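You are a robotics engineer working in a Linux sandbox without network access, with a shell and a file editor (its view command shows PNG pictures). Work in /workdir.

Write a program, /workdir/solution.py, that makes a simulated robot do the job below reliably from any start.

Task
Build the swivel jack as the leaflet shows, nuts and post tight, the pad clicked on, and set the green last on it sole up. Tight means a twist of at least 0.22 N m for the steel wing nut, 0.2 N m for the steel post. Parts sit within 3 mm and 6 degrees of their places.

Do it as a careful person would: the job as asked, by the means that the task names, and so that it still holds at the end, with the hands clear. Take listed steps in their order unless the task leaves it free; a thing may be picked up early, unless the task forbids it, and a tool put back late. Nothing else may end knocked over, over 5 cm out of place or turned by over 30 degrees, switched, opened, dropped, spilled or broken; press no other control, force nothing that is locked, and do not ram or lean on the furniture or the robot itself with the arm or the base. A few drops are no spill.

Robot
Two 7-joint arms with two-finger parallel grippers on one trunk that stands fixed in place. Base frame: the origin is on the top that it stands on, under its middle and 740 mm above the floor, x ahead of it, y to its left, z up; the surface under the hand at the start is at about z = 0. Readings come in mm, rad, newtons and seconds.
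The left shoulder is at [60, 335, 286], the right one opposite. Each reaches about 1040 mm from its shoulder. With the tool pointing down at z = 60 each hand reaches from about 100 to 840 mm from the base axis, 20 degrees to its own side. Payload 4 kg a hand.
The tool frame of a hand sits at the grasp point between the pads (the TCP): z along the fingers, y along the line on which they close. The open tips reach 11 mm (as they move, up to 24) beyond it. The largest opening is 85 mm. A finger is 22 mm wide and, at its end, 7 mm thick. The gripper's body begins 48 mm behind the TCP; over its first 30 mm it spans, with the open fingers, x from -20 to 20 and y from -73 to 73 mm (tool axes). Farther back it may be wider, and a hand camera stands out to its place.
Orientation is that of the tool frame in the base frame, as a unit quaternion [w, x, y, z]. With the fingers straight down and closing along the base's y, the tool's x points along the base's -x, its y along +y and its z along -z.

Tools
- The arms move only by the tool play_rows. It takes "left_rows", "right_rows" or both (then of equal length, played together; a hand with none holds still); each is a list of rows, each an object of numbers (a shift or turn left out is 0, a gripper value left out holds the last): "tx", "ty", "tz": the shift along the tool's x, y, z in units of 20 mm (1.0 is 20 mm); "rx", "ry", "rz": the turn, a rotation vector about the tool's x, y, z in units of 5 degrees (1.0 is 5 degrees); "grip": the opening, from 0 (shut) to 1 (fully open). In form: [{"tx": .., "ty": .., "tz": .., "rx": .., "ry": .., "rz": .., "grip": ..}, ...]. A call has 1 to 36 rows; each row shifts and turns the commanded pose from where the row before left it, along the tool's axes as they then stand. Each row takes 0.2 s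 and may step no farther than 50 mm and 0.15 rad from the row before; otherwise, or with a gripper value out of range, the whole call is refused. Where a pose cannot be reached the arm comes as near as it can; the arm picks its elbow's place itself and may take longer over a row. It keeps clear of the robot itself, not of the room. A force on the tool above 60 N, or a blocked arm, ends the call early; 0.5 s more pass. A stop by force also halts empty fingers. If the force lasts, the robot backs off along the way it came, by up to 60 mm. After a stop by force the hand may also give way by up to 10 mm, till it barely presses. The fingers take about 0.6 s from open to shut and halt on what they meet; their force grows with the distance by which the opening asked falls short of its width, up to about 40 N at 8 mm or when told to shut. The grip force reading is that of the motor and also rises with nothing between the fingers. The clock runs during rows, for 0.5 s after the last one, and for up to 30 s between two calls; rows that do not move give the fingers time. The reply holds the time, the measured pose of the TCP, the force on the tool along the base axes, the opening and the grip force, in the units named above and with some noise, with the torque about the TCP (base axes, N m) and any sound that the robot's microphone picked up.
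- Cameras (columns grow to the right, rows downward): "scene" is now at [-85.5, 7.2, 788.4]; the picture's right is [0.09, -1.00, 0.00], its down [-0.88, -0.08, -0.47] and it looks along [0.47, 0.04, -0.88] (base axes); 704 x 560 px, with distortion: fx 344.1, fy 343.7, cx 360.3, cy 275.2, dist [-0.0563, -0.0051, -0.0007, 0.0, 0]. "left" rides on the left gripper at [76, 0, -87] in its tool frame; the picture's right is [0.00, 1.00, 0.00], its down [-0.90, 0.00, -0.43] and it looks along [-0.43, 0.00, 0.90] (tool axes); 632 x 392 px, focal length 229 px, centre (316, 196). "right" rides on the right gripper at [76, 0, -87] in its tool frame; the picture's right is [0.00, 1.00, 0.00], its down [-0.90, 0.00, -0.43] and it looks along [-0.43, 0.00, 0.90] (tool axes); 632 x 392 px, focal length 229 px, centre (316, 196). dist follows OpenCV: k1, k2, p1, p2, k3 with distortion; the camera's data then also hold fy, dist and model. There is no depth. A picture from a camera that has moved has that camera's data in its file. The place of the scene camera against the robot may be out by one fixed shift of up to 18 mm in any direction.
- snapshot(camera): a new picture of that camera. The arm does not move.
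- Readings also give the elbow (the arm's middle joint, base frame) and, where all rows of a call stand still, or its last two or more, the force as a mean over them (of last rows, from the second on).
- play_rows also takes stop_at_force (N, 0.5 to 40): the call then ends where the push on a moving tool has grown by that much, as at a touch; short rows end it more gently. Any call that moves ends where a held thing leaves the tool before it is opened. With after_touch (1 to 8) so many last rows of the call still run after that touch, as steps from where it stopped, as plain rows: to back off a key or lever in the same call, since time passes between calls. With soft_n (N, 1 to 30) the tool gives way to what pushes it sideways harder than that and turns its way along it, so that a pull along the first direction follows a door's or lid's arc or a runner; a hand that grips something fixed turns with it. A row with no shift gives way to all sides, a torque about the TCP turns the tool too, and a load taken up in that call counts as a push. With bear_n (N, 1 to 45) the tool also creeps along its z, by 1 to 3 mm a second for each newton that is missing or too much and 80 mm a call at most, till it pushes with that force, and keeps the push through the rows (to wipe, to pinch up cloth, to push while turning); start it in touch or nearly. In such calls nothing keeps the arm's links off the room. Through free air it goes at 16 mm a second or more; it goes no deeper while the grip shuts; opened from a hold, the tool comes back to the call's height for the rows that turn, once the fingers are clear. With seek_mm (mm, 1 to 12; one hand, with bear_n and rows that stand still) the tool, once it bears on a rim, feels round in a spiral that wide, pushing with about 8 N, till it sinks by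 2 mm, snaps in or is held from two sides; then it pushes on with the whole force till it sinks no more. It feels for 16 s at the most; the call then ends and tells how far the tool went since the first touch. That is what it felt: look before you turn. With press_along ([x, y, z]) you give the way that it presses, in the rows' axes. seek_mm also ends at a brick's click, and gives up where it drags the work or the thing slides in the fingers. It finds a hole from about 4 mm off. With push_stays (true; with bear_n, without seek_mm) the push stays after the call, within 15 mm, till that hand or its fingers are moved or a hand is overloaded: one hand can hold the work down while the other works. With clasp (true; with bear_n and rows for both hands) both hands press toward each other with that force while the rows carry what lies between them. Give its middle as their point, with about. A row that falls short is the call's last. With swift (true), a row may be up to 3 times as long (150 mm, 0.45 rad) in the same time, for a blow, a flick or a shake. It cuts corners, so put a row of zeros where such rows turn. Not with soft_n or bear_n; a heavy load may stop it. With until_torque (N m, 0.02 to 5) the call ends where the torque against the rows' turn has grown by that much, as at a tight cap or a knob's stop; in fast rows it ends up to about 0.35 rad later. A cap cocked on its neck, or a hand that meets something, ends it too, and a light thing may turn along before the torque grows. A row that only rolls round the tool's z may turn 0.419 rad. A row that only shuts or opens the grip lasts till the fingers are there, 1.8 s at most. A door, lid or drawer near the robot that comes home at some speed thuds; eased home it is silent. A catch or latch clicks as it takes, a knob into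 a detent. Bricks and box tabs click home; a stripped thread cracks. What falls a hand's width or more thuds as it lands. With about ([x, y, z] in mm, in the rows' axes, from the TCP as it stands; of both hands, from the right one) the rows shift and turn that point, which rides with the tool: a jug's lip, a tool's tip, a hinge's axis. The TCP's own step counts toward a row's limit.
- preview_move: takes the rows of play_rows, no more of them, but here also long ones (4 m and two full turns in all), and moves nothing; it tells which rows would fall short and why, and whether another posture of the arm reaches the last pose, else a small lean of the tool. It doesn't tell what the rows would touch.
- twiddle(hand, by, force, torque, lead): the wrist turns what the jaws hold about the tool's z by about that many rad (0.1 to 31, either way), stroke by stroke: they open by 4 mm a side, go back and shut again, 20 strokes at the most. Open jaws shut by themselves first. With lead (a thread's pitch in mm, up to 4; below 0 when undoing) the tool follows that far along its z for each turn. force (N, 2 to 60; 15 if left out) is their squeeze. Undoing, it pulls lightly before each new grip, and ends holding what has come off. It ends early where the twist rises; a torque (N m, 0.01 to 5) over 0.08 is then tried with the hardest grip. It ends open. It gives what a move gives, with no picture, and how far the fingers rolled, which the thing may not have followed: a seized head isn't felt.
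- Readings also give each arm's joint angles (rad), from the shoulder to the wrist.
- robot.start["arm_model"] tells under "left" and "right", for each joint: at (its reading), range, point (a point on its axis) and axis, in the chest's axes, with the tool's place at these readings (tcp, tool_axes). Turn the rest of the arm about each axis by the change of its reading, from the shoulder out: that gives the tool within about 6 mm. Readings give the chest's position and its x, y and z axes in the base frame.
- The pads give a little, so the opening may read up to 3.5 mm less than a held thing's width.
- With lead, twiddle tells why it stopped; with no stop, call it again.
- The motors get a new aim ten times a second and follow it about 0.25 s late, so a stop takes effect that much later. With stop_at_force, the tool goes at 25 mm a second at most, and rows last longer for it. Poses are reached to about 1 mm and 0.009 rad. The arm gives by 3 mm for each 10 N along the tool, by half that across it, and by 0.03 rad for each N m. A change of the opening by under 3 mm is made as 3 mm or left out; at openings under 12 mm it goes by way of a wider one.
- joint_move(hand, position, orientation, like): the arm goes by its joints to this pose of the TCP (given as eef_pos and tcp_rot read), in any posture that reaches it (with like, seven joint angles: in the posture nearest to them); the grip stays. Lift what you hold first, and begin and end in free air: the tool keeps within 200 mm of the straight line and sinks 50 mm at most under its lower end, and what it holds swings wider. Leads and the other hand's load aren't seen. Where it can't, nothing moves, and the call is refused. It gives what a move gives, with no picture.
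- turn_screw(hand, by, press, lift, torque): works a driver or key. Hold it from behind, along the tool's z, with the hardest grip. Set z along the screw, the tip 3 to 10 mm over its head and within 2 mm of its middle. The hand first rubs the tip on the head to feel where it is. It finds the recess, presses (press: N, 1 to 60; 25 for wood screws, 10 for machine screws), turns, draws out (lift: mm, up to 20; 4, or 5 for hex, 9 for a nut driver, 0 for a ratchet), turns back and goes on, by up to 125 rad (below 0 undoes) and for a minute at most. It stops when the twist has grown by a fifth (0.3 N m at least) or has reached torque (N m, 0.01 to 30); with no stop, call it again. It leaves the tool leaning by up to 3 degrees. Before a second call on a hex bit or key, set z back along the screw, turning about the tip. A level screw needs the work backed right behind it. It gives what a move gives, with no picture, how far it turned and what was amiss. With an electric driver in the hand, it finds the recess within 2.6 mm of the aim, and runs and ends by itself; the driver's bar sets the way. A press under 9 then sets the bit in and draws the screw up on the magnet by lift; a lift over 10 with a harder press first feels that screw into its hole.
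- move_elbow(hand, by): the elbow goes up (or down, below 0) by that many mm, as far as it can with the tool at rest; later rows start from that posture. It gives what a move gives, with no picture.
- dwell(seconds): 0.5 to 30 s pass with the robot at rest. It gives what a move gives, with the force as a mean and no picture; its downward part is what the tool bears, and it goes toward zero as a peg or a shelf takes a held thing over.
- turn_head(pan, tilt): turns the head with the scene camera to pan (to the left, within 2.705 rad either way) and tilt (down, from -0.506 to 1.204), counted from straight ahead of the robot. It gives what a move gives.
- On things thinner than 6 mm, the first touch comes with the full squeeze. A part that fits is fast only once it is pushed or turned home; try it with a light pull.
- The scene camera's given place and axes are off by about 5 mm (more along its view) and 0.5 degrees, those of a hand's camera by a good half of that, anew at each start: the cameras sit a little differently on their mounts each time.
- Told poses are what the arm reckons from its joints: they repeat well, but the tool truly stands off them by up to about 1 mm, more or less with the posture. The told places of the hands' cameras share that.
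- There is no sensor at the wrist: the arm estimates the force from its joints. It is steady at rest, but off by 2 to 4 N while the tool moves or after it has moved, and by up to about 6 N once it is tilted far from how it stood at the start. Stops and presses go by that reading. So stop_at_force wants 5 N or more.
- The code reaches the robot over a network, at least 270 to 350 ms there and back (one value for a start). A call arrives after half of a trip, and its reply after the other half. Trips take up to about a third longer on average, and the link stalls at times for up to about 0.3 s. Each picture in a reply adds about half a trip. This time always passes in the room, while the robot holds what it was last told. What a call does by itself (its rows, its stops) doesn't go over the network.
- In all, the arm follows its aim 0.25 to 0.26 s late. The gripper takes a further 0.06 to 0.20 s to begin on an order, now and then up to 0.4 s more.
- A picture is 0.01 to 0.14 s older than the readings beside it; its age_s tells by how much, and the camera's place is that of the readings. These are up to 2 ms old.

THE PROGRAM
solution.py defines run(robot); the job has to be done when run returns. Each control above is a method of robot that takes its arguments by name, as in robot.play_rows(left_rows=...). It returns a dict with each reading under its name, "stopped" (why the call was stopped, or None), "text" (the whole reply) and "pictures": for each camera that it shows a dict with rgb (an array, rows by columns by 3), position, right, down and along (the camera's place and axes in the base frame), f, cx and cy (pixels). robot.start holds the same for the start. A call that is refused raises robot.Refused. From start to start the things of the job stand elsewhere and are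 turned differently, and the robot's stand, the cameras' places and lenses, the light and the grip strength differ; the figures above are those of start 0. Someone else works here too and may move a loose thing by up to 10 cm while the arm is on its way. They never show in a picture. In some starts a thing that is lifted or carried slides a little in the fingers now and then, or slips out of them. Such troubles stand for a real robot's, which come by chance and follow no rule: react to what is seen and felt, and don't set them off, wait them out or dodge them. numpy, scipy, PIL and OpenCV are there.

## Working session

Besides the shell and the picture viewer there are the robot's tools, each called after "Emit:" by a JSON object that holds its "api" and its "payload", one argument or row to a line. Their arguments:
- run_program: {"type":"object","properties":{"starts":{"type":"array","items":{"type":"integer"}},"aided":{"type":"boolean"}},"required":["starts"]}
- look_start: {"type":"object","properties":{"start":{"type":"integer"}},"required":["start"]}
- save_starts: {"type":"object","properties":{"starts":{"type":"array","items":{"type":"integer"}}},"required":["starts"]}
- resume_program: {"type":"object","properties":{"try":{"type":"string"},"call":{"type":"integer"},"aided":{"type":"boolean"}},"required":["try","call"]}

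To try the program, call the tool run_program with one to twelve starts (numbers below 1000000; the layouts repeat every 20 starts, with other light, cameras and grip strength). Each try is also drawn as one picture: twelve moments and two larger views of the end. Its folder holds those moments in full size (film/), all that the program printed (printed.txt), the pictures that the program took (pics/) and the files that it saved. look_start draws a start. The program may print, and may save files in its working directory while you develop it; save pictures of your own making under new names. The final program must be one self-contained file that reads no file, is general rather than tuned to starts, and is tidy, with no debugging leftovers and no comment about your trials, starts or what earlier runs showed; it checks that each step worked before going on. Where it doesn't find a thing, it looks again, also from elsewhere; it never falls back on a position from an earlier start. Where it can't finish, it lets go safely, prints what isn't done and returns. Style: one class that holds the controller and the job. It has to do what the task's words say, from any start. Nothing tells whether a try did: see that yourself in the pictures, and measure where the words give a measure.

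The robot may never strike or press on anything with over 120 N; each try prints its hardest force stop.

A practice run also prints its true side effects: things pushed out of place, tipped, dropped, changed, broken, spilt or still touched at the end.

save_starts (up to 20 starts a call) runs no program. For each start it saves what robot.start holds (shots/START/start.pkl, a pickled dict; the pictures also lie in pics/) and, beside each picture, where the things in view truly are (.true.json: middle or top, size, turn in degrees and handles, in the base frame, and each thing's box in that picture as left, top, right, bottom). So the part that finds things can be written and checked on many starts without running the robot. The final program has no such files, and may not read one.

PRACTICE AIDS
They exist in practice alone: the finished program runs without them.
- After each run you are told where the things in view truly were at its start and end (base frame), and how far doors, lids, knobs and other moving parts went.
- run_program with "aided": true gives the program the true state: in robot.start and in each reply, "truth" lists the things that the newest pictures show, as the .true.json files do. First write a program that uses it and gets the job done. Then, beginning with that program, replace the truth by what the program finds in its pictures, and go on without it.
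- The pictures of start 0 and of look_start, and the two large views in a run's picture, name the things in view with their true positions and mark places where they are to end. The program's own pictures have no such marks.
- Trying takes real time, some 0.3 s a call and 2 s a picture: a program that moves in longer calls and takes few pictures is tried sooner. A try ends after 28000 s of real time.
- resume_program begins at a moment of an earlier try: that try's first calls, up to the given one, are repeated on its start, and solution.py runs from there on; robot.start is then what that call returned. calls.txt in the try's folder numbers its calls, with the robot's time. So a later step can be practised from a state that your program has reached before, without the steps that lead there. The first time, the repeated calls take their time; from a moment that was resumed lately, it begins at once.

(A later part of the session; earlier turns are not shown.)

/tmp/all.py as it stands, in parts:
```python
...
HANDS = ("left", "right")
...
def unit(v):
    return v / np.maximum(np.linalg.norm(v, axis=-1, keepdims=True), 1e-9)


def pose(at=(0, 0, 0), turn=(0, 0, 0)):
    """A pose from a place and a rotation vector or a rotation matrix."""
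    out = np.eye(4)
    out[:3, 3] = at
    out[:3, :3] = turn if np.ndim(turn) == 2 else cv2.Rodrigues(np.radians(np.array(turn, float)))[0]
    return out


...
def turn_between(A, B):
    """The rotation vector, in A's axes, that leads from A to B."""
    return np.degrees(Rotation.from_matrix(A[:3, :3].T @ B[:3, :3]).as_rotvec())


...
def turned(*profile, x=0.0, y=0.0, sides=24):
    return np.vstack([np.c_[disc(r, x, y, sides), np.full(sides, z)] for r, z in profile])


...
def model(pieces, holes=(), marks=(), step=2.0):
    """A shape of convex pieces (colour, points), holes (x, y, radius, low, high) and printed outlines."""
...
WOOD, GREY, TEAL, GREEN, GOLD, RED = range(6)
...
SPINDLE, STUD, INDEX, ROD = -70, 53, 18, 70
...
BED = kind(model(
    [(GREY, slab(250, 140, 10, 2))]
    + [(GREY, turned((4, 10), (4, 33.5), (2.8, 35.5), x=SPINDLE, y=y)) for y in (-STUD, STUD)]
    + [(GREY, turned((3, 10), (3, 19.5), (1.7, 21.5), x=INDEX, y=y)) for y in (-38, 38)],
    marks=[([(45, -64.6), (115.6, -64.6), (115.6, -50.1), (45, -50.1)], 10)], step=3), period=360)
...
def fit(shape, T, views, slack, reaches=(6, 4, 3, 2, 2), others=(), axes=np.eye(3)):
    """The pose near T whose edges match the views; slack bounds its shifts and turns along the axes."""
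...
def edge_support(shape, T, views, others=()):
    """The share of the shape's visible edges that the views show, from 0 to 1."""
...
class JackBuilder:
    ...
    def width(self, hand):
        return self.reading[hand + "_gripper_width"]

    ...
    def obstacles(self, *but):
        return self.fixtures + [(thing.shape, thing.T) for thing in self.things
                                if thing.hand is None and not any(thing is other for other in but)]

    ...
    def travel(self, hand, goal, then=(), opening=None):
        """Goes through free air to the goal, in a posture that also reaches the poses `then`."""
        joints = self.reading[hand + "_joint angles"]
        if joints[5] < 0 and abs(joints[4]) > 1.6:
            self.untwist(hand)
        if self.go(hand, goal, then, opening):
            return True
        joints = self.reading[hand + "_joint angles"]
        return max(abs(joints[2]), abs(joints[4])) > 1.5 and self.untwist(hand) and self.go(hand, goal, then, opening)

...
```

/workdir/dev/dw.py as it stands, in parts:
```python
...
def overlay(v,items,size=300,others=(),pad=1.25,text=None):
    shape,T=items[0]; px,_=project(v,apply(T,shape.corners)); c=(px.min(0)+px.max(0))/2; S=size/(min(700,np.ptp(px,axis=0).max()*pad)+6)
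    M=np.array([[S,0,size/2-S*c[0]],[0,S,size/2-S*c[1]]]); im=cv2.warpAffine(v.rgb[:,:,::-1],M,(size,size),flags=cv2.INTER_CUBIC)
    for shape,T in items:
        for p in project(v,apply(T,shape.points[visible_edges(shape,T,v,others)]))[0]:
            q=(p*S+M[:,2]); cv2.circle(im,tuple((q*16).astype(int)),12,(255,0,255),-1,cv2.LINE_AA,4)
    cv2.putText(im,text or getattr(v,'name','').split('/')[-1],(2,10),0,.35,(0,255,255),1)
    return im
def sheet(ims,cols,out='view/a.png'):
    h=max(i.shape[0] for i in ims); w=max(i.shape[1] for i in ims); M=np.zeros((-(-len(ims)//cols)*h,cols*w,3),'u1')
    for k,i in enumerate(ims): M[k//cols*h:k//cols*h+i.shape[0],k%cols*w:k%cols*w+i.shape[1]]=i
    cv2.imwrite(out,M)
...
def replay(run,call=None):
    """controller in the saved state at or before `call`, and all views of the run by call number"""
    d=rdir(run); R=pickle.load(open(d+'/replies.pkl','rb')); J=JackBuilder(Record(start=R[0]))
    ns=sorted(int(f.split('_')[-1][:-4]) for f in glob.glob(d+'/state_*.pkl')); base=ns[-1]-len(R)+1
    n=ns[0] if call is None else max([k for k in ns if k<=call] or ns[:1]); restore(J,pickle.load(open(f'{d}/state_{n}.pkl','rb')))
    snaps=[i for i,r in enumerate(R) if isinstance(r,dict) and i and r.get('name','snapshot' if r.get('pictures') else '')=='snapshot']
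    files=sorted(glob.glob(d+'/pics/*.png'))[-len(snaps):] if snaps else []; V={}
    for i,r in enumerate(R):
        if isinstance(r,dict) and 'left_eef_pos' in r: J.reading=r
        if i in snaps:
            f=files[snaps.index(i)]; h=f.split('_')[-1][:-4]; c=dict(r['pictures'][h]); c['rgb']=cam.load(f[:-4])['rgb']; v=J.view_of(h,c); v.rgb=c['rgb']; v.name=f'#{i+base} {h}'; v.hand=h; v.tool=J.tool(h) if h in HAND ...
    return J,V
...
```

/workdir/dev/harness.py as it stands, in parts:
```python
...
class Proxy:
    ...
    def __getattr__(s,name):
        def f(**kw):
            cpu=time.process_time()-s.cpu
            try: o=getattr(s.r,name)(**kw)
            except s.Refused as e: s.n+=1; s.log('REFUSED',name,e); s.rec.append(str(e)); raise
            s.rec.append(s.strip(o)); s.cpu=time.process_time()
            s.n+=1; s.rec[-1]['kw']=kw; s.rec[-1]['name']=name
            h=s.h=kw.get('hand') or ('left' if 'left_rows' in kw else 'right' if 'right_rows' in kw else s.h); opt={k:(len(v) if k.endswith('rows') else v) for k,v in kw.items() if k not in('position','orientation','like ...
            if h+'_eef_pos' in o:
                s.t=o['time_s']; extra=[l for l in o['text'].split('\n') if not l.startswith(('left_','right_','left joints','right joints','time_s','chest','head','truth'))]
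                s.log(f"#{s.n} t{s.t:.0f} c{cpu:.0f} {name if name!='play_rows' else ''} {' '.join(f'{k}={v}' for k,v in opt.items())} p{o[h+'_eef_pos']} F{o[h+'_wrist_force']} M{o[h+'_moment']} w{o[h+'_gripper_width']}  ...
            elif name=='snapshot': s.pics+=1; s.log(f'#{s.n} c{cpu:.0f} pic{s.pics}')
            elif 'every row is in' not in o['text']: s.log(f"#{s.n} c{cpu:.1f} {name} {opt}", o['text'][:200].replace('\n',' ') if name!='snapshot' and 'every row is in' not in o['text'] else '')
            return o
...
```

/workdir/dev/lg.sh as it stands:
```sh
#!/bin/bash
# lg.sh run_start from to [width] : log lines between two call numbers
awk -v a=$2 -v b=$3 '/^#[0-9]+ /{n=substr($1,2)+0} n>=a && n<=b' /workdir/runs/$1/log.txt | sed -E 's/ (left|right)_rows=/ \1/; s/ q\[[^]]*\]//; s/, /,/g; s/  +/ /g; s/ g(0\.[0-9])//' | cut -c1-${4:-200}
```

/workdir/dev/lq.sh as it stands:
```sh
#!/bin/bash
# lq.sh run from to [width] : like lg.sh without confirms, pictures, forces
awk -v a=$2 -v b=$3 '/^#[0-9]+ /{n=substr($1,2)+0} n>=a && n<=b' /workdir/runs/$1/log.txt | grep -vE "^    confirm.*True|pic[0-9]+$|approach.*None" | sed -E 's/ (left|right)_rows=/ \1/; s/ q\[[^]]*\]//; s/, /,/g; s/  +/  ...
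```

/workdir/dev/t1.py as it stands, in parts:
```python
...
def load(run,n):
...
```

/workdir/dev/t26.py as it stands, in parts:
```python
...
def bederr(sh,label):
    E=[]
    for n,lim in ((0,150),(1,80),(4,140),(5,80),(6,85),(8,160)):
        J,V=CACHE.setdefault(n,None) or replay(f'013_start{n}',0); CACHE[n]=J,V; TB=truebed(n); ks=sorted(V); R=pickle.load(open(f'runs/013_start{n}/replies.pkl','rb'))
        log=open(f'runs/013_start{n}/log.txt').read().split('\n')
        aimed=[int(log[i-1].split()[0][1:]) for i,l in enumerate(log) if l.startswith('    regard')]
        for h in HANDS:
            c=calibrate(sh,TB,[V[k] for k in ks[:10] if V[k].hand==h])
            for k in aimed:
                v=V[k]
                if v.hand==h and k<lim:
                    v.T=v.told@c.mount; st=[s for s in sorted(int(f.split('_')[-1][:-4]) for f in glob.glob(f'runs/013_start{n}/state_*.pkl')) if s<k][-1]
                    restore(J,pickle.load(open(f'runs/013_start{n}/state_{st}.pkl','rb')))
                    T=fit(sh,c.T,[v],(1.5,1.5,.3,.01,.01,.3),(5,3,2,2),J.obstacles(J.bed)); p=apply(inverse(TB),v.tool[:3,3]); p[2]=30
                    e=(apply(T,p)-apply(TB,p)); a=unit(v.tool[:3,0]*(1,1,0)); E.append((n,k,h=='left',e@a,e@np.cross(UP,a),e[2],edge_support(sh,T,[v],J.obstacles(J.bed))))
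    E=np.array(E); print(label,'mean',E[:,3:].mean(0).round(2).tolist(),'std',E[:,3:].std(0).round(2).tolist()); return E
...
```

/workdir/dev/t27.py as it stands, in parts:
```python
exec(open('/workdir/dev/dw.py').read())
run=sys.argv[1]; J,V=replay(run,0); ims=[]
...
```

```bash
cd /workdir; dev/lq.sh 013_start5 122 260 190 | head -70; echo; dev/lq.sh 013_start4 200 232 190
```

```text
 refit -> None bed [-0.4 0.3 -0.1] yaw0.08 sup0.53 brass pin [ 0.5 -0.2 -3.4] yaw0.08 sup0.53
 seated <brass pin [250.3 233. 85.7 -0. 0. 0.1] s0.32> right [250.7 232.4 85.8 -0. 0. -0. ] -> True 
 fit_part brass pin . -> <brass pin [250.3 233. 85.7 -0. 0. 0.1] s0.32> 
===== fit_part brass pin done at call 122 t 283.4
#124 t292 right27 p[402.5,-558.4,285.0] F[0.6,1.2,-0.1] Mz-0.01 w18.3 
#126 t295 left10 p[414.7,453.2,181.3] F[-0.6,0.3,0.5] Mz-0.01 w85.3 
#128.2 preview_move {'left_rows': 11} left hand would fall short: row 9,10,11 (row 9: joint 1,6 at its end (1 is at the shoulder); short by 1.0 mm and 0.384 rad; another posture of the arm r
 shun left [ 421.6 412.3 200. -12.7 121. -121. ] -> None 
#130 t298 left1 p[414.7,453.3,181.8] F[-0.6,0.4,0.7] Mz-0.01 w85.3 
#132.5 preview_move {'left_rows': 11} left hand would fall short: row 9,10,11 (row 9: joint 1,6 at its end (1 is at the shoulder); short by 1.0 mm and 0.384 rad; another posture of the arm r
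 shun left [ 421.6 412.3 200. -12.7 121. -121. ] -> None 
#134 t300 left1 p[414.7,453.3,181.8] F[-0.6,0.3,0.7] Mz-0.01 w85.3 
#136.5 preview_move {'left_rows': 11} left hand would fall short: row 9,10,11 (row 9: joint 1,6 at its end (1 is at the shoulder); short by 1.0 mm and 0.384 rad; another posture of the arm r
 shun left [ 421.6 412.3 200. -12.7 121. -121. ] -> None 
#138 t303 left1 p[414.7,453.3,181.8] F[-0.7,0.4,0.6] Mz-0.01 w85.3 
#140.5 preview_move {'left_rows': 11} left hand would fall short: row 9,10,11 (row 9: joint 1,6 at its end (1 is at the shoulder); short by 1.0 mm and 0.384 rad; another posture of the arm r
 shun left [ 421.6 412.3 200. -12.7 121. -121. ] -> None 
#142 t306 left1 p[414.7,453.3,181.8] F[-0.6,0.4,0.6] Mz-0.01 w85.3 
#144.5 preview_move {'left_rows': 11} left hand would fall short: row 9,10,11 (row 9: joint 1,6 at its end (1 is at the shoulder); short by 1.0 mm and 0.384 rad; another posture of the arm r
 shun left [ 421.6 412.3 200. -12.7 121. -121. ] -> None 
#146 t309 left1 p[414.7,453.3,181.8] F[-0.7,0.5,0.6] Mz0.0 w85.3 
#148.5 preview_move {'left_rows': 11} left hand would fall short: row 9,10,11 (row 9: joint 1,6 at its end (1 is at the shoulder); short by 1.0 mm and 0.384 rad; another posture of the arm r
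 shun left [ 421.6 412.3 200. -12.7 121. -121. ] -> None 
#150 t312 left1 p[414.7,453.3,181.8] F[-0.7,0.4,0.6] Mz0.0 w85.3 
#152.5 preview_move {'left_rows': 11} left hand would fall short: row 9,10,11 (row 9: joint 1,6 at its end (1 is at the shoulder); short by 1.0 mm and 0.384 rad; another posture of the arm r
 shun left [ 421.6 412.3 200. -12.7 121. -121. ] -> None 
#154 t315 left1 p[414.7,453.3,181.8] F[-0.7,0.4,0.5] Mz0.01 w85.3 
#156.5 preview_move {'left_rows': 11} left hand would fall short: row 9,10,11 (row 9: joint 1,6 at its end (1 is at the shoulder); short by 1.0 mm and 0.384 rad; another posture of the arm r
 shun left [ 421.6 412.3 200. -12.7 121. -121. ] -> None 
#158 t319 left2 p[415.3,452.4,181.5] F[-0.1,1.0,0.4] Mz0.12 w85.3 
 approach <last [406.6 499.9 12. 0. -0. 100. ] s0.26> . -> <plan left.4 at[415. 452.6 116.2] lean0 slant0 open63.5> 
#161 t325 left15 stop_at_force=9 p[415.3,452.7,116.4] F[0.1,0.4,0.3] Mz0.2 w63.2 
#162 t327 left1 p[415.1,452.5,116.4] F[0.0,-0.2,0.6] Mz0.15 w45.5 
#163 t328 left3 p[415.1,452.4,156.6] F[-1.0,0.1,-6.8] Mz0.07 w45.5 
 take <last [406.6 499.9 12. 0. -0. 100. ] s0.26> <plan left.4 at[415. 452.6 116.2] lean0 slant0 open63.5> -> True 
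#165 t330 left3 p[407.2,451.6,157.0] F[-0.3,-0.2,-3.9] Mz-0.01 w45.5 
 aim left . [406.9 499.9 12. 0. 0. 90. ] -> [406.9 451.9 116.5 127.3 127.3 -0. ] 
#166 t331 left3 p[406.6,452.2,123.2] F[0.6,-0.8,-3.0] Mz0.06 w45.5 
#167 t334 left7 stop_at_force=6 p[407.0,452.1,116.4] F[-0.9,2.0,-2.5] Mz-0.01 w45.5 
 lower left [406.9 451.9 116.5 127.3 127.3 -0. ] 4 -0.50 6 -> -0.06 
 set_down left . [406.9 451.9 116.5 127.3 127.3 -0. ] -> True 
#168 t335 left1 p[407.1,452.1,116.4] F[-0.8,1.9,-0.5] Mz-0.03 w54.8 
#169 t336 left3 p[406.8,451.5,161.3] F[-1.3,2.3,-0.7] Mz0.0 w54.8 
#171 t338 left2 p[406.6,451.0,181.3] F[1.3,-0.3,-1.9] Mz-0.04 w84.7 
#173.1 preview_move {'left_rows': 10} left hand would fall short: row 8,9,10 (row 8: joint 1,6 at its end (1 is at the shoulder); short by 1.0 mm and 0.384 rad; another posture of the arm re
 shun left [415.6 412.3 200. 89.6 9.4 9.4] -> None 
#175 t342 left4 p[408.2,453.6,180.6] F[-1.0,0.9,-1.1] Mz0.15 w84.7 
#177.4 preview_move {'left_rows': 11} left hand would fall short: row 9,10,11 (row 9: joint 1,6 at its end (1 is at the shoulder); short by 1.0 mm and 0.384 rad; another posture of the arm r
 shun left [ 421.6 412.3 200. -12.7 121. -121. ] -> None 
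#179 t345 left4 p[407.5,450.4,181.2] F[-1.7,1.2,-0.1] Mz-0.04 w84.7 
#181.5 preview_move {'left_rows': 10} left hand would fall short: row 8,9,10 (row 8: joint 1,6 at its end (1 is at the shoulder); short by 1.0 mm and 0.384 rad; another posture of the arm re
 shun left [415.6 412.3 200. 89.6 9.4 9.4] -> None 
#183 t348 left1 p[407.5,450.6,181.1] F[-1.5,1.3,1.0] Mz0.01 w84.7 
#185.5 preview_move {'left_rows': 11} left hand would fall short: row 9,10,11 (row 9: joint 1,6 at its end (1 is at the shoulder); short by 1.0 mm and 0.384 rad; another posture of the arm r
 shun left [415.6 412.3 200. 89.6 9.4 9.4] -> None 
#187 t351 left1 p[407.5,450.5,181.0] F[-1.5,1.2,0.9] Mz0.0 w84.7 
#189.2 preview_move {'left_rows': 11} left hand would fall short: row 9,10,11 (row 9: joint 1,6 at its end (1 is at the shoulder); short by 1.0 mm and 0.384 rad; another posture of the arm r
 shun left [415.6 412.3 200. 89.6 9.4 9.4] -> None 
#191 t355 left4 p[407.4,453.6,181.3] F[0.9,0.8,0.3] Mz0.04 w84.7 
#193.5 preview_move {'left_rows': 11} left hand would fall short: row 9,10,11 (row 9: joint 1,6 at its end (1 is at the shoulder); short by 1.0 mm and 0.384 rad; another posture of the arm r
 shun left [ 421.6 412.3 200. -12.7 121. -121. ] -> None 
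#195 t358 left4 p[407.2,450.3,181.3] F[-1.4,0.3,-0.4] Mz0.02 w84.7 
#197.5 preview_move {'left_rows': 11} left hand would fall short: row 9,10,11 (row 9: joint 1,6 at its end (1 is at the shoulder); short by 1.0 mm and 0.384 rad; another posture of the arm r
 shun left [415.6 412.3 200. 89.6 9.4 9.4] -> None 
#199 t361 left1 p[407.1,450.0,181.2] F[-1.1,0.5,-0.4] Mz0.04 w84.7 
#201.5 preview_move {'left_rows': 11} left hand would fall short: row 9,10,11 (row 9: joint 1,6 at its end (1 is at the shoulder); short by 1.0 mm and 0.384 rad; another posture of the arm r
 shun left [415.6 412.3 200. 89.6 9.4 9.4] -> None 
#203 t365 left2 p[407.0,452.0,181.0] F[-0.9,0.1,-0.2] Mz-0.02 w84.7 
 approach <last [407.1 500.1 12. -0. -0. 90.2] s0.33> . -> <plan left.3 at[407.2 452.1 116.3] lean0 slant0 open63.5> 
#206 t370 left14 stop_at_force=9 p[407.5,451.8,116.5] F[-0.3,1.8,1.1] Mz0.16 w64.1 

 refit -> None bed [-0.1 -0.3 -0. ] yaw-0.00 sup0.44 saddle [-1.5 -0.1 -2.1] yaw-0.01 sup0.40
 seated <saddle [248.4 93.6 139.9 -0. -0. -0.3] s0.32> right [248.8 93.8 139.9 -0. -0. -0.3] -> True 
 fit_part saddle . -> <saddle [248.4 93.6 139.9 -0. -0. -0.3] s0.32> 
===== fit_part saddle done at call 200 t 353.7
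#202 t357 right8 p[410.3,-170.9,101.2] F[-0.7,1.3,0.4] Mz-0.04 w85.3 stops so far: 1
 approach <pad [ 410.4 -170.5 11.9 -0. 0. 6.3] s0.38> . -> <plan right.6 at[ 410.4 -170.5 37. ] lean0 slant0 open54> 
#205 t362 right14 stop_at_force=9 p[410.8,-170.7,35.9] F[-0.9,0.9,-0.3] Mz0.1 w54.0 stops so far: 1
#206 t364 right1 p[410.9,-170.7,36.4] F[-0.9,0.7,0.7] Mz0.08 w34.6 stops so far: 1
#207 t366 right3 p[410.9,-170.5,76.7] F[-0.3,0.5,-0.1] Mz-0.07 w34.6 stops so far: 1
 take <pad [ 410.4 -170.5 11.9 -0. 0. 6.3] s0.38> <plan right.6 at[ 410.4 -170.5 37. ] lean0 slant0 open54> -> True 
#209 t368 right8 p[247.6,93.8,224.5] F[-0.4,0.7,-0.9] Mz-0.01 w34.6 stops so far: 1
 regard right . -> None moved [1.4 0.3 0.1] turn [-0. 0.3 0. ] sup 0.23
 refit -> None bed [ 0. -0.1 -0. ] yaw-0.02 sup0.44 saddle [-0. 0. -0.] yaw-0.02 sup0.32
 aim right . [248.4 93.6 155.9 -0. -0. -0.1] -> [ 247.6 94.2 180. -178.4 23.6 0.5] 
#211 t371 right4 p[247.6,94.4,188.4] F[1.0,0.5,1.7] Mz-0.04 w35.6 stops so far: 1
#212 t373 right7 stop_at_force=9 p[248.1,93.5,188.0] F[0.4,0.1,3.0] Mz-0.14 w36.0 stops so far: 1 r7 FORCE
 lower right [ 247.6 94.2 180. -178.4 23.6 0.5] 6 -0.70 9 -> 8.04 
#213 t374 right1 p[247.8,94.4,189.2] F[0.6,0.1,0.4] Mz-0.14 w36.0 stops so far: 1
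#214 t391 right3 bear_n=14 seek_mm=4 p[250.4,94.2,186.0] F[-1.4,-1.3,9.2] Mz0.03 w36.0 the right tool went since the first touch: [2.5,-0.2,-1.9] stops so far: 1
#215 t392 right1 p[250.9,94.2,186.1] F[-1.3,-1.1,5.3] Mz0.07 w36.0 stops so far: 1
#216 t409 right3 bear_n=14 seek_mm=4 p[250.8,98.5,182.4] F[0.0,-0.3,7.0] Mz0.07 w36.0 the right tool went since the first touch: [-0.2,4.4,-3.9] stops so far: 1
 slide_in right . [ 247.6 94.2 180. -178.4 23.6 0.5] -> True 
#217 t411 right1 p[250.8,98.8,182.3] F[-0.4,1.1,-0.9] Mz0.06 w43.6 stops so far: 1
#218 t413 right3 p[250.6,98.4,229.9] F[0.3,0.5,-1.1] Mz0.0 w43.6 stops so far: 1
 refit -> None bed [-0. 0.3 -0. ] yaw0.05 sup0.40 pad [-3.3 -4. -2.4] yaw0.05 sup0.07
#221 t416 right3 p[186.2,111.1,263.3] F[0.8,-1.9,-0.5] Mz-0.11 w85.3 stops so far: 1
 refit -> None bed [0.2 0.3 0. ] yaw0.00 sup0.45 pad [0.2 0.2 0. ] yaw0.00 sup0.04
 seated <pad [248.6 94.2 155.9 0. -0. -0.8] s0.38> right [248.4 93.6 155.9 -0. -0. -0.9] -> False 
#224 t418 right3 p[248.7,94.2,244.6] F[-1.3,0.0,-0.3] Mz0.0 w85.3 stops so far: 1
 confirm <pad [248.6 94.2 155.9 0. -0. -0.8] s0.38> . -> False by [0. 0. 0.]
#227 t421 right6 p[197.1,137.1,302.0] F[0.4,-1.7,-2.2] Mz0.02 w85.3 stops so far: 1
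#230 t425 right13 p[236.1,84.0,315.9] F[-1.4,0.2,0.9] Mz-0.02 w85.3 stops so far: 1
```

```bash
cd /workdir; grep -l "snap" runs/012*/log.txt; for f in $(grep -l "heard: snap\|snap " runs/012*/log.txt); do echo $f; n=$(grep -n "take <pad" $f | head -1 | cut -d: -f1); sed -n "$n,$((n+22))p" $f | sed -E 's/ (left|right)_rows=/ \1/; s/ q\[[^]]*\]//; s/, /,/g; s/  +/ /g' | cut -c1-200; done; cat runs/013_start4/printed.txt | head -30
```

```text
runs/012_start4/log.txt
runs/012_start4/log.txt
 take <pad [ 411. -170.8 10.7 0.2 -0.3 4.2] s0.47> <plan right c0.7 at[ 410.9 -170.9 36.2] lean0 slant0 open54> -> True 
#318 t517 c0 right8 p[250.7,92.7,229.6] F[-0.9,-0.1,-1.2] M[0.06,-0.24,-0.04] w34.6 g41.3 
#319 c0 pic76
 regard right . -> None moved [-0.4 -0.4 0.1] turn [-0. 0.4 0. ] sup 0.26
 refit -> None bed [ 0.2 -0. -0. ] yaw-0.01 sup0.43 saddle [ 0.1 -0.2 -0. ] yaw-0.00 sup0.32
 aim right . [251.7 92.7 155.9 -0. -0. -0.1] -> [ 251.8 92.1 182.5 -178.4 23.8 0.6] 
#320 t519 c0 right4 p[252.4,91.8,190.8] F[-0.4,0.7,0.9] M[-0.15,-0.01,0.11] w35.6 g42.0 
#321 t521 c0 right7 stop_at_force=7 p[251.6,92.5,182.1] F[0.2,0.9,2.5] M[-0.1,0.05,0.07] w36.0 g42.0 
 lower right [ 251.8 92.1 182.5 -178.4 23.8 0.6] 6 0 7 -> -0.41 
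#322 t523 c0 right3 bear_n=12 p[252.3,92.1,181.2] F[-1.1,-2.4,11.0] M[-0.14,-0.02,0.07] w36.0 g42.0 
 height -1.3100475120277792
#323 t524 c0 right3 bear_n=25 p[252.9,91.2,179.5] F[-1.7,-8.7,22.3] M[-0.19,0.18,0.03] w36.0 g42.1 heard: snap
 height -3.010047512027768
#324 t526 c0 right3 bear_n=45 p[252.8,90.6,170.3] F[-3.2,-12.0,31.5] M[-0.22,-0.15,-0.02] w35.6 g42.1 
 height -12.210047512027757
#325 t528 c0 right1 p[252.1,91.2,171.5] F[-0.2,0.0,0.1] M[0.15,-0.27,-0.01] w43.6 g0.0 
#326 t529 c0 right3 p[251.7,92.1,206.0] F[-0.6,-1.0,-0.6] M[0.22,-0.36,-0.16] w43.6 g0.0 
#327 c0 pic77
 refit -> None bed [-0.4 0.2 0. ] yaw0.00 sup0.43 pad [-0.4 1.9 12.2] yaw0.01 sup0.33
 seated <pad [252.3 92.9 155.9 -0. -0. -0.2] s0.47> right [251.8 92.5 155.9 -0. -0. -0.2] -> True 
 fit_part pad . -> <pad [252.3 92.9 155.9 -0. -0. -0.2] s0.47> 
===== fit_part pad done at call 327 t 529.0
end 327 cpu 38.848864819
 thing, plan = self.fetch(name, place, near)
                  ~~~~~~~~~~^^^^^^^^^^^^^^^^^^^
  File "solution.py", line 1468, in fetch
    thing = self.loose(name, near)
  File "solution.py", line 1043, in loose
    raise RuntimeError(f"the {name} was not found")
RuntimeError: the pad was not found
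```

View /workdir/runs/013_start4/film.png

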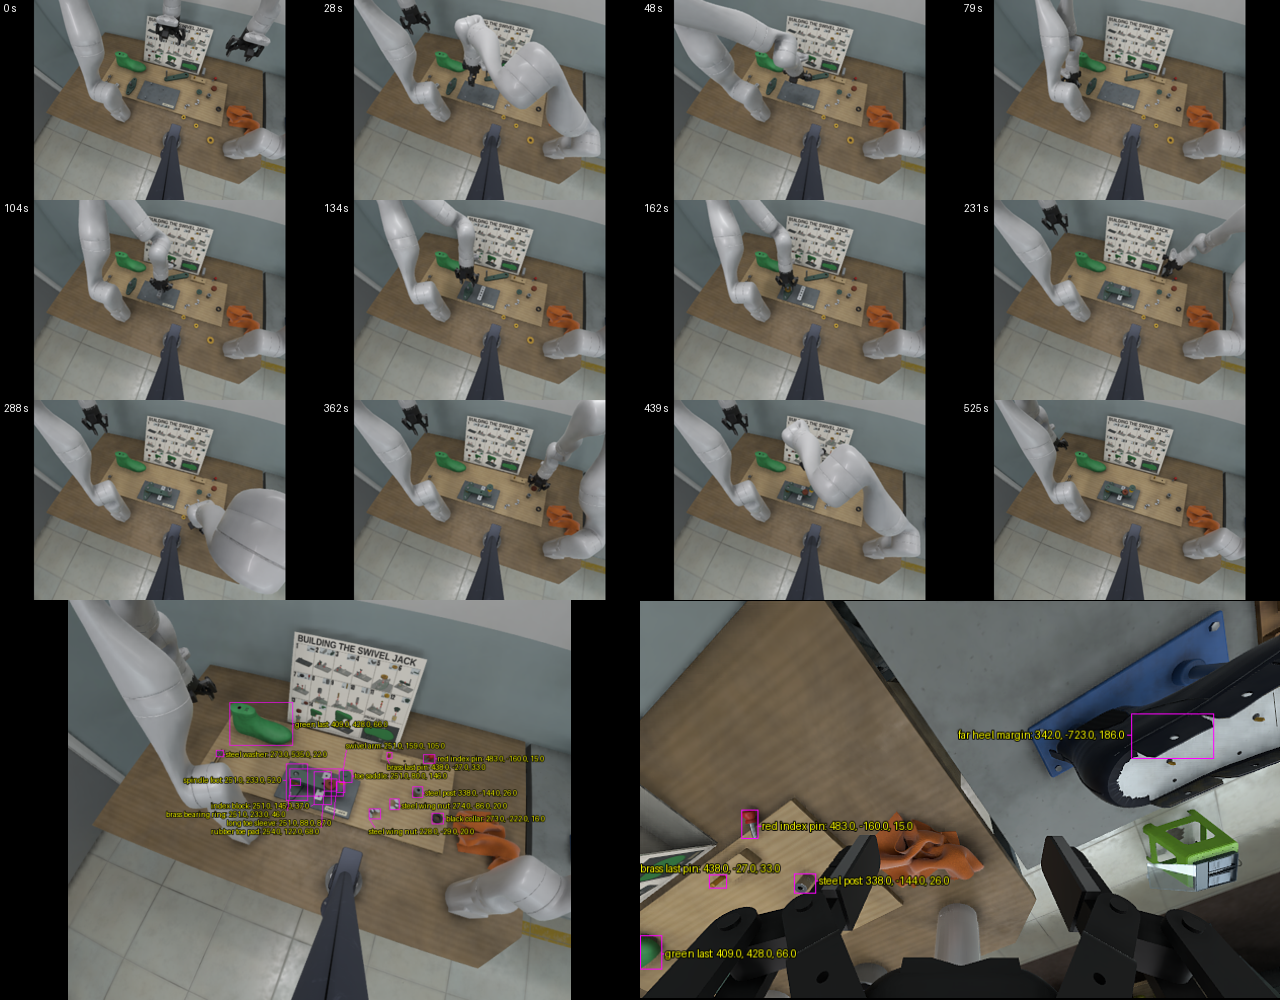

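```bash
cd /workdir; cat > dev/t28.py <<'E'
exec(open('/workdir/dev/dw.py').read())
import re
seen=set()
for d in sorted(glob.glob('runs/01[23]_start*')):
    R=pickle.load(open(d+'/replies.pkl','rb')); last=None
    for i,r in enumerate(R):
        if not isinstance(r,dict): continue
        if r.get('name')=='twiddle':
            h=r['kw']['hand']; print(d,i,r['kw'],'dt',round(r['time_s']-last['time_s'],1),'q7',last[h+'_joint angles'][6],r[h+'_joint angles'][6],last[h+'_eef_pos'],r[h+'_eef_pos'],r[h+'_gripper_width'],[l for l in r['text'].split('\n') if not l.startswith(('left_','right_','left joints','right joints','time_s','chest','head'))])
        if 'left_eef_pos' in r:
            last=r
            for l in r['text'].split('\n'):
                if not l.startswith(('left_','right_','left joints','right joints','time_s','chest','head')):
                    k=re.sub(r'[-\d.,]+|left|right','',l)[:70]
                    if k not in seen and i: seen.add(k); print('   TEXT',l[:420])
E
python3 dev/t28.py
```

```text
   TEXT stopped in row 11 (left hand): the force on the tool changed by as much as was asked; the commanded pose now lies on the row's line, as far along as the tool got
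   TEXT the left tool went since the first touch: [1.4, 0.6, -2.9]
   TEXT stopped in row 3 (left hand): it sank and bears again, or is held from two sides; the commanded pose is now the measured one
runs/012_start3 63 {'hand': 'left', 'by': 3.2, 'force': 15, 'torque': 0.3, 'lead': 1.25} dt 19.0 q7 1.265 1.319 [300.7, 182.6, 102.8] [301.2, 183.1, 101.6] 38.8 ['fingers rolled: 3.194', 'strokes: 3']
   TEXT fingers rolled: 3.194
   TEXT strokes: 3
runs/012_start3 65 {'hand': 'left', 'by': 6.3, 'force': 15, 'torque': 0.3, 'lead': 1.25} dt 33.1 q7 1.319 1.312 [301.2, 183.1, 101.6] [301.5, 183.8, 100.2] 38.8 ['fingers rolled: 6.301', 'strokes: 4']
runs/012_start3 67 {'hand': 'left', 'by': 31, 'force': 15, 'torque': 0.3, 'lead': 1.25} dt 66.1 q7 1.312 0.962 [301.5, 183.8, 100.2] [301.2, 183.5, 96.5] 38.8 ['fingers rolled: 11.921', 'strokes: 7', 'stopped: the twist at the wrist rose to the torque asked for']
   TEXT stopped: the twist at the wrist rose to the torque asked for
   TEXT heard: snap
   TEXT stops so far: 1
   TEXT stopped in row 1 (left hand): the arm was blocked (arm near the robot's body); the commanded pose is now the measured one
   TEXT left hand out of reach, approached as far as the arm can: row 1 (row 1: the arm would meet the robot's body; short by 3.0 mm and 0.07 rad)
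   TEXT stopped in row 8 (right hand): the torque grew by the amount asked; the commanded pose is now the measured one
   TEXT right hand out of reach, approached as far as the arm can: row 2 (row 2: joint 7 at its end (1 is at the shoulder); short by 0.0 mm and 0.052 rad)
   TEXT stops so far: 1, the hardest at 139 N
   TEXT stopped in row 3 (right hand): the force on the tool passed its limit at 139 N (the readings are from after the stop); the commanded pose is now the measured one
   TEXT stopped in row 1 (right hand): the held thing left the tool; the commanded pose is now the measured one
runs/013_start2 168 {'hand': 'right', 'by': 1.2, 'force': 30, 'torque': 0.35, 'lead': 1.25} dt 2.4 q7 3.053 3.053 [351.7, 183.0, 57.9] [351.6, 183.0, 57.9] 0.0 ['fingers rolled: 0.0', 'strokes: 0', 'stopped: the jaws are shut, and hold nothing']
   TEXT stopped: the jaws are shut, and hold nothing
runs/013_start5 99 {'hand': 'right', 'by': 1.2, 'force': 30, 'torque': 0.35, 'lead': 1.25} dt 7.2 q7 3.061 1.96 [250.4, 232.9, 98.7] [250.2, 232.7, 98.8] 39.1 ['fingers rolled: 1.204', 'strokes: 2']
```

```bash
cd /workdir; cat > dev/t29.py <<'E'
exec(open('/workdir/dev/dw.py').read())
def tool(r,h): return pose(r[h+'_eef_pos'],Rotation.from_quat(np.roll(r[h+'_tcp_rot'],-1)).as_matrix())
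# chains of plain calls: integrate the commanded pose, fit its unknown start, and list the residuals
out=[]
for d in sorted(glob.glob('runs/013_start*')):
    R=pickle.load(open(d+'/replies.pkl','rb'))
    for h in HANDS:
        chain_=[]; chains=[]
        for i,r in enumerate(R):
            if not isinstance(r,dict) or 'kw' not in r: continue
            kw=r['kw']
            if kw.get('hand')==h or (h+'_rows' in kw and r['name']=='play_rows' and (r['stopped'] or 'bear_n' in kw or 'out of reach' in r['text'])):
                chains.append(chain_); chain_=[]
            elif h+'_rows' in kw and r['name']=='play_rows':
                M=np.eye(4)
                for w in kw[h+'_rows']: M=M@pose(20*np.array([w['tx'],w['ty'],w['tz']]),5*np.array([w['rx'],w['ry'],w['rz']]))
                chain_.append((i,M,tool(r,h),r))
        chains.append(chain_)
        for c in chains:
            if len(c)<8: continue
            C=[np.eye(4)]
            for _,M,_,_ in c[1:]: C.append(C[-1]@M)
            from scipy.optimize import least_squares
            def res(x):
                S=c[0][2]@pose(x[:3],x[3:]); return np.concatenate([np.r_[(e[2]-S@K)[:3,3],turn_between(S@K,e[2])] for e,K in zip(c,C)])
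            x=least_squares(res,np.zeros(6),loss='soft_l1').x; E=res(x).reshape(-1,6)
            for k in range(1,len(c)):
                mv=(c[k][2]-c[k-1][2])[:3,3]; out.append((np.linalg.norm(c[k][1][:3,3]),np.linalg.norm(turn_between(np.eye(4),c[k][1])),*E[k],*(E[k]-E[k-1]),*unit(mv),np.linalg.norm(c[k][3][h+'_wrist_force'])))
            if d.endswith('8') and len(c)>12:
                for k in range(min(len(c),22)): print(c[k][0],(c[k][2]-c[k-1][2])[:3,3] if k else '',E[k],c[k][3][h+'_wrist_force'],c[k][3][h+'_moment'][2])
                print()
o=np.array(out); o=o[o[:,-1]<6]
for lo,hi in ((0,.5),(.5,4),(4,15),(15,45),(45,90),(90,2000)):
    m=(o[:,0]>=lo)&(o[:,0]<hi)&((o[:,1]<3)|(lo>=90))
    print(lo,hi,m.sum(),'err',1.48*np.median(np.abs(o[m,2:8]),0),'change',1.48*np.median(np.abs(o[m,8:14]),0),'along',np.median((o[m,2:5]*o[m,14:17]).sum(1)))
E
python3 dev/t29.py | tail -60
```

```text
38  [ 0.2 -0.1 -0.6 -0.  -0.2 -0.3] [-1.5, 0.6, 1.4] 0.19
39 [ 0.7  0.1 58. ] [ 1.1 -0.   0.4 -0.1  0.1  0.1] [-1.8, 1.1, 0.9] -0.02
42 [ -1.7 213.5  -9.6] [-0.3  0.4 -0.5 -0.3 -0.1  0.1] [0.3, 0.1, 2.1] -0.01
45 [  0.3  -0.8 -64.4] [-0.1  0.  -0.  -0.3 -0.2  0.2] [-0.8, 0.4, 1.1] 0.07
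46 [ 0.1 -0.1 -0.2] [-0.  -0.1 -0.2 -0.2 -0.1  0.2] [0.0, -0.3, 0.9] 0.11
47 [-0.6 -0.4 40.4] [-0.6 -0.4  0.2 -0.2 -0.1  0.2] [0.4, -0.4, -5.6] -0.01
49 [  -1.9 -123.3   35.4] [-0.   1.2 -0.6 -0.2 -0.1  0.2] [-1.5, 1.5, -3.7] -0.16
51 [  0.1  -2.1 -36.7] [ 0.  -0.8 -0.3 -0.   0.2 -0.2] [0.6, 0.3, -4.1] -0.1
52 [  0.    1.4 -27.5] [ 0.1  0.2  1.8 -0.1 -0.2  0.3] [-0.8, 0.2, 1.0] -0.15
53 [-0.1  0.   0. ] [ 0.   0.2  1.8 -0.1 -0.1  0.3] [-0.4, -1.1, 0.8] -0.19
54 [ 0.2 -0.7 69.2] [ 0.2 -0.4 -0.  -0.1  0.   0.2] [-0.1, 0.3, -0.9] -0.11
57 [-237.9 -385.   -28.7] [-0.2 -0.2 -0.3  0.1  0.1 -0.2] [0.1, 0.6, 1.4] -0.08
60 [ -0.2  -0.9 -64.4] [-0.1  0.1  0.   0.1 -0.1 -0.2] [-0.7, -0.5, 1.0] 0.06
61 [ 0.   0.1 -0.1] [-0.1  0.2 -0.1  0.1 -0.1 -0.2] [-0.9, -0.4, 1.4] 0.06

0 0.5 131 err [0.4 0.3 0.3 0.1 0.2 0.2] change [0.1 0.1 0.2 0.  0.  0. ] along 0.12720922366324527
0.5 4 6 err [0.4 0.6 0.4 0.1 0.2 0.2] change [0.4 0.3 0.3 0.1 0.1 0.1] along -0.35399396191708093
4 15 21 err [0.3 0.3 0.5 0.1 0.1 0.2] change [0.5 0.4 1.1 0.1 0.1 0.1] along -0.2758192699142782
15 45 101 err [0.3 0.3 0.4 0.1 0.2 0.2] change [0.5 0.5 0.5 0.1 0.1 0.1] along 0.1901608623707416
45 90 99 err [0.3 0.3 0.4 0.2 0.2 0.2] change [0.5 0.5 0.5 0.1 0.1 0.1] along 0.14881216315386614
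90 2000 230 err [0.5 0.5 0.6 0.2 0.2 0.2] change [0.6 0.7 0.6 0.2 0.3 0.2] along 0.15173666976835043
```

```bash
cd /workdir; cat > dev/t30.py <<'E'
exec(open('/workdir/dev/dw.py').read())
def tool(r,h): return pose(r[h+'_eef_pos'],Rotation.from_quat(np.roll(r[h+'_tcp_rot'],-1)).as_matrix())
out=[]
for d in sorted(glob.glob('runs/01[23]_start*')):
    R=pickle.load(open(d+'/replies.pkl','rb'))
    for h in HANDS:
        prev=None; prevmv=None
        for i,r in enumerate(R):
            if not isinstance(r,dict) or 'kw' not in r: continue
            kw=r['kw']
            if kw.get('hand')==h or (h+'_rows' in kw and r['name']=='play_rows' and (r['stopped'] or 'bear_n' in kw or 'out of reach' in r['text'])): prev=prevmv=None
            elif h+'_rows' in kw and r['name']=='play_rows':
                Ms=[pose(20*np.array([w['tx'],w['ty'],w['tz']]),5*np.array([w['rx'],w['ry'],w['rz']])) for w in kw[h+'_rows']]
                M=np.eye(4)
                for m in Ms: M=M@m
                T=tool(r,h)
                if prev is not None:
                    e=(T-prev@M)[:3,3]; mv=T[:3,:3]@Ms[-1][:3,3]; tot=(prev@M-prev)[:3,3]
                    if prevmv is not None and np.linalg.norm(tot)>2 and np.linalg.norm(tot)<80 and abs(unit(tot)[2])>.95 and np.linalg.norm(r[h+'_wrist_force'][:2])<4 and abs(e[2])<1.3:
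                        out.append((unit(prevmv)[2],unit(mv)[2],np.linalg.norm(tot),*e,np.linalg.norm(mv)))
                    if np.linalg.norm(mv)>.3: prevmv=mv
                prev=T
o=np.array(out)
for name,m in (('down,down',(o[:,0]<-.9)&(o[:,1]<-.9)),('down,up',(o[:,0]<-.9)&(o[:,1]>.9)),('other,down',(o[:,0]>-.9)&(o[:,1]<-.9))):
    print(name,m.sum(),np.sqrt((o[m,3:6]**2).mean(0)),o[m,3:6].mean(0))
print(o[(o[:,0]<-.9)&(o[:,1]<-.9)][:25])
E
python3 dev/t30.py; dev/lq.sh 013_start5 72 103 150; grep -o "q\[[^]]*\]" runs/013_start5/log.txt | sed -n 48,62p
```

```text
down,down 56 [0.5 0.4 0.6] [0.1 0.1 0.1]
down,up 128 [0.5 0.4 0.5] [-0.1 -0.   0.2]
other,down 141 [0.5 0.6 0.5] [-0.   0.  -0.1]
[[-1.  -1.  65.2 -0.1  0.1 -0.3  4.6]
 [-1.  -1.  30.  -0.1 -0.3 -0.2  4.3]
 [-1.  -1.  30.2 -0.6  0.2 -0.7  4.3]
 [-1.  -1.  29.6  0.5 -0.5  0.3  4.9]
 [-1.  -1.  29.7 -0.6  0.1 -0.3  5. ]
 [-1.  -1.  36.8  0.8  0.3 -1.   9.2]
 [-1.  -1.  65.2  0.   1.   0.1  4.6]
 [-1.  -1.  37.7 -0.7  0.1  0.2  9.4]
 [-1.  -1.  65.   0.3 -0.7 -0.2  4.6]
 [-1.  -1.  10.  -0.3  0.5 -0.5  5. ]
 [-1.  -1.  64.8  0.1  0.3 -0.1  5. ]
 [-1.  -1.  10.   0.2 -0.   0.2  5. ]
 [-1.  -1.  33.2 -0.  -0.5  0.1  4.5]
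 [-1.  -1.  64.6 -0.   0.3 -0.3  5. ]
 [-1.  -1.  33.3  0.3  0.1  0.2  4.4]
 [-1.  -1.   8.7 -0.6  0.6  0.   2. ]
 [-0.9 -1.  28.8  0.1  1.2 -0.4  9.6]
 [-1.  -1.  29.1 -0.8 -0.3  0.2  9.7]
 [-1.  -1.  36.3  0.1  0.2  0.4  9.1]
 [-1.  -1.  65.1 -0.3  0.2  0.8  4.6]
 [-1.  -1.  14.6  0.2 -0.2  0.   4.9]
 [-1.  -1.  35.9 -0.  -0.   0.3 12. ]
 [-1.  -1.  14.6 -0.4  0.3  0.2  4.9]
 [-1.  -1.  37.3  0.3 -0.7 -0.8  9.3]
 [-1.  -1.  64.4 -0.4  0.3 -0.6  5. ]]
#73 t150 right17 p[116.0,72.5,91.5] F[1.2,0.2,-2.0] Mz-0.14 w85.3 
 approach <post [116.7 73.4 0. -0. 0. -6.1] s0.40> . -> <plan right c1.5 at[116.7 73.4 25.9] lean0 slant0 open43.4> 
#76 t155 right15 stop_at_force=9 p[116.6,73.2,27.3] F[0.6,1.0,0.7] Mz-0.19 w43.5 
#77 t157 right1 p[116.7,73.5,27.6] F[1.1,-1.2,4.1] Mz-0.17 w25.5 
#78 t159 right3 p[115.8,73.3,66.5] F[1.0,-0.3,-2.5] Mz-0.17 w25.5 
 take <post [116.7 73.4 0. -0. 0. -6.1] s0.40> <plan right c1.5 at[116.7 73.4 25.9] lean0 slant0 open43.4> -> True 
#80 t165 right25 p[249.6,232.5,146.6] F[0.7,0.1,-1.3] Mz0.01 w25.5 
 regard right . -> None moved [-0.6 -0.7 0.1] turn [-0. -0.2 -0. ] sup 0.57
 refit -> None bed [ 0.2 0.4 -0.4] yaw0.24 sup0.42 spindle foot [ 0.3 0.3 -0.4] yaw0.15 sup0.35
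 aim right . [ 249.8 232.3 70.4 0. 0. -165. ] -> [ 249.5 233.1 97.3 23.4 -178.3 0.1] 
#82 t168 right4 p[249.5,233.6,109.1] F[0.2,0.8,0.0] Mz0.0 w25.5 
#83 t170 right7 stop_at_force=6 p[249.3,233.3,107.2] F[0.9,0.1,-1.1] Mz-0.01 w25.5 r5 FORCE
 lower right [ 249.5 233.1 97.3 23.4 -178.3 0.1] 9 0 6 -> 9.88 
#84 t177 right30 bear_n=5 p[250.1,233.2,103.8] F[1.3,0.8,4.0] Mz-0.1 w25.5 
#85 t181 right10 p[249.4,231.8,101.6] F[0.7,1.1,-0.1] Mz-0.19 w33.9 
#86 t183 right1 p[250.5,232.2,101.2] F[2.5,2.7,0.0] Mz-0.16 w25.5 
#87 t184 right8 bear_n=3 until_torque=0.25 p[250.4,232.3,101.1] F[0.7,1.7,-0.5] Mz-0.05 w25.5 r1 the torque grew by the amount asked
#88 t189 right10 p[249.8,232.4,101.1] F[1.2,0.1,-1.5] Mz-0.16 w33.9 right hand out of reach,approached as far as the arm can: row 10 (row 10: joint 7 
#89 t191 right1 p[250.3,232.5,101.3] F[2.8,1.4,-0.5] Mz-0.06 w26.1 
#90 t198 right8 bear_n=3 until_torque=0.25 p[250.2,232.0,100.6] F[0.6,-1.5,2.0] Mz-0.07 w26.1 
#91 t203 right10 p[249.8,233.3,99.6] F[1.0,0.5,0.0] Mz-0.15 w33.1 
#92 t204 right1 p[250.0,233.2,99.1] F[1.6,0.5,0.2] Mz-0.18 w26.1 
#93 t206 right8 bear_n=3 until_torque=0.25 p[250.3,233.0,99.0] F[0.9,0.1,-0.5] Mz-0.31 w26.1 r2 the torque grew by the amount asked
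#94 t207 dwell seconds=0.5 p[250.3,233.0,99.1] F[0.9,0.1,-0.8] Mz-0.3 w26.1 
 TORQUE stop -0.3 -0.3
#95 t209 right1 p[250.3,233.0,99.0] F[0.6,0.1,-1.0] Mz-0.3 w33.1 
#96 t210 dwell seconds=0.5 p[250.3,233.0,99.0] F[0.7,0.0,-1.1] Mz-0.32 w33.1 
 TORQUE open -0.32 -0.32
#97 t212 right8 p[250.5,233.0,98.8] F[0.6,-0.8,-0.6] Mz0.02 w33.1 right hand out of reach,approached as far as the arm can: row 1 (row 1: joint 7 at i
#98 t213 right1 p[250.4,232.9,98.7] F[0.6,-0.4,0.0] Mz0.0 w25.5 
#99 t220 twiddle hand=right by=1.2 force=30 torque=0.35 lead=1.25 p[250.2,232.7,98.8] F[1.8,-0.2,-0.1] Mz-0.14 w39.1 fingers rolled: 1.204 strokes: 2
#100 t222 dwell seconds=0.5 p[250.2,232.7,98.8] F[1.8,-0.3,-0.1] Mz-0.15 w39.1 
 TORQUE after twiddle -0.15 -0.15
 screw_on right . [ 249.5 233.1 97.3 23.4 -178.3 0.1] -> True 
#101 t223 right1 p[250.2,232.7,98.7] F[1.8,-0.3,-0.1] Mz-0.16 w35.1 
#102 t224 right3 p[250.1,232.1,152.6] F[1.6,0.2,-1.8] Mz-0.17 w35.1 
 refit -> None bed [ 0. 0.1 -0.1] yaw-0.15 sup0.52 post [-0.7 0. -1.5] yaw-0.14 sup0.18
 seated <post [ 250.4 232.6 69.9 0. 0. -140.6] s0.40> right [ 250.1 232.6 70. 0. 0. -140.5] -> True 
 fit_part post . -> <post [ 250.4 232.6 69.9 0. 0. -140.6] s0.40> 
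===== fit_part post done at call 103 t 224.4
q[0.8, 1.5, -1.9, 1.2, 1.6, 1.9, 3.1]
q[0.8, 1.5, -1.9, 1.2, 1.6, 1.9, 3.1]
q[0.8, 1.3, -1.5, 1.2, 1.3, 1.6, -0.0]
q[0.8, 1.5, -1.8, 1.2, 1.5, 1.8, 3.1]
q[0.8, 1.5, -1.7, 1.2, 1.5, 1.8, 3.1]
q[0.8, 1.4, -1.7, 1.2, 1.5, 1.7, 2.8]
q[0.8, 1.4, -1.7, 1.2, 1.5, 1.7, 2.8]
q[0.8, 1.4, -1.7, 1.2, 1.5, 1.7, 2.8]
q[0.8, 1.4, -1.7, 1.2, 1.5, 1.7, 2.8]
q[0.8, 1.5, -1.8, 1.2, 1.6, 1.8, 3.1]
q[0.8, 1.5, -1.8, 1.2, 1.6, 1.8, 3.1]
q[0.8, 1.2, -1.2, 1.2, 1.1, 1.4, 2.0]
q[0.8, 1.2, -1.2, 1.2, 1.1, 1.4, 2.0]
q[0.8, 1.2, -1.2, 1.2, 1.1, 1.4, 2.0]
q[0.8, 1.1, -1.3, 1.1, 1.0, 1.5, 2.0]
```

```bash
cd /workdir; cat > dev/t31.py <<'E'
exec(open('/workdir/dev/dw.py').read())
PEG=model([(GREY,turned((4,0),(4,11.5),(2.8,13.5)))],step=1)
ims=[]
for n in (0,1,2,6):
    J,V=replay(f'013_start{n}',70)
    for c,v in V.items():
        if v.hand=='scene' or c<50: continue
        for y in (-53,53):
            S=J.bed.T@pose((SPINDLE,y,22))
            if np.hypot(*(v.tool-S)[:2,3])<5 and v.tool[2,3]<130 and len(ims)<12:
                held=[]
                B=fit(BED,J.bed.T,[v],(1.5,1.5,.3,.01,.01,.3),(5,3,2,2),J.obstacles(J.bed))
                S=B@pose((SPINDLE,y,22)); S2=fit(PEG,S,[v],(.01,2,.01,.01,.01,.01),(3,2,2),axes=v.tool[:3,:3]); S3=fit(PEG,S,[v],(2,2,.01,.01,.01,.01),(3,2,2),axes=v.tool[:3,:3])
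                print(n,c,'bed moved',v.tool[:3,:3].T@(B-J.bed.T)[:3,3],'stud y',(v.tool[:3,:3].T@(S2-S)[:3,3])[1].round(2),v.tool[:3,:3].T@(S3-S)[:3,3],round(edge_support(PEG,S2,[v]),2))
                ims.append(overlay(v,[(PEG,S)],220,pad=3))
sheet(ims,6)
E
python3 dev/t31.py
```

```text
0 59 bed moved [-0.8 -0.2 -0.3] stud y 0.12 [1.1 0.1 0. ] 0.25
0 69 bed moved [-0.4 -0.1 -0.1] stud y 0.37 [0.7 0.4 0. ] 0.32
0 89 bed moved [-0.5  0.  -0.3] stud y -0.09 [ 0.8 -0.3  0. ] 0.26
0 96 bed moved [-0.4  0.5 -0.3] stud y -0.33 [ 0.7 -0.6  0. ] 0.28
0 156 bed moved [-0.8 -0.5 -1.6] stud y 0.16 [0.6 0.3 0. ] 0.18
1 68 bed moved [ 0.2  0.3 -0.9] stud y -0.08 [ 1.  -0.1  0. ] 0.35
1 75 bed moved [ 0.2  0.3 -0.8] stud y -0.35 [ 0.2 -0.3  0. ] 0.28
1 156 bed moved [-0.1  0.2 -0.5] stud y 0.3 [0.  0.3 0. ] 0.38
2 61 bed moved [ 0.5  1.  -0.3] stud y -0.75 [ 1.1 -1.3  0. ] 0.3
2 70 bed moved [ 0.4  0.4 -0.5] stud y -0.61 [ 0.2 -0.6  0. ] 0.36
2 133 bed moved [-0.9 -0.1 -1.2] stud y 1.17 [1.1 0.7 0. ] 0.17
2 172 bed moved [ 0.4  0.1 -0. ] stud y -0.11 [ 0.1 -0.1  0. ] 0.09
```

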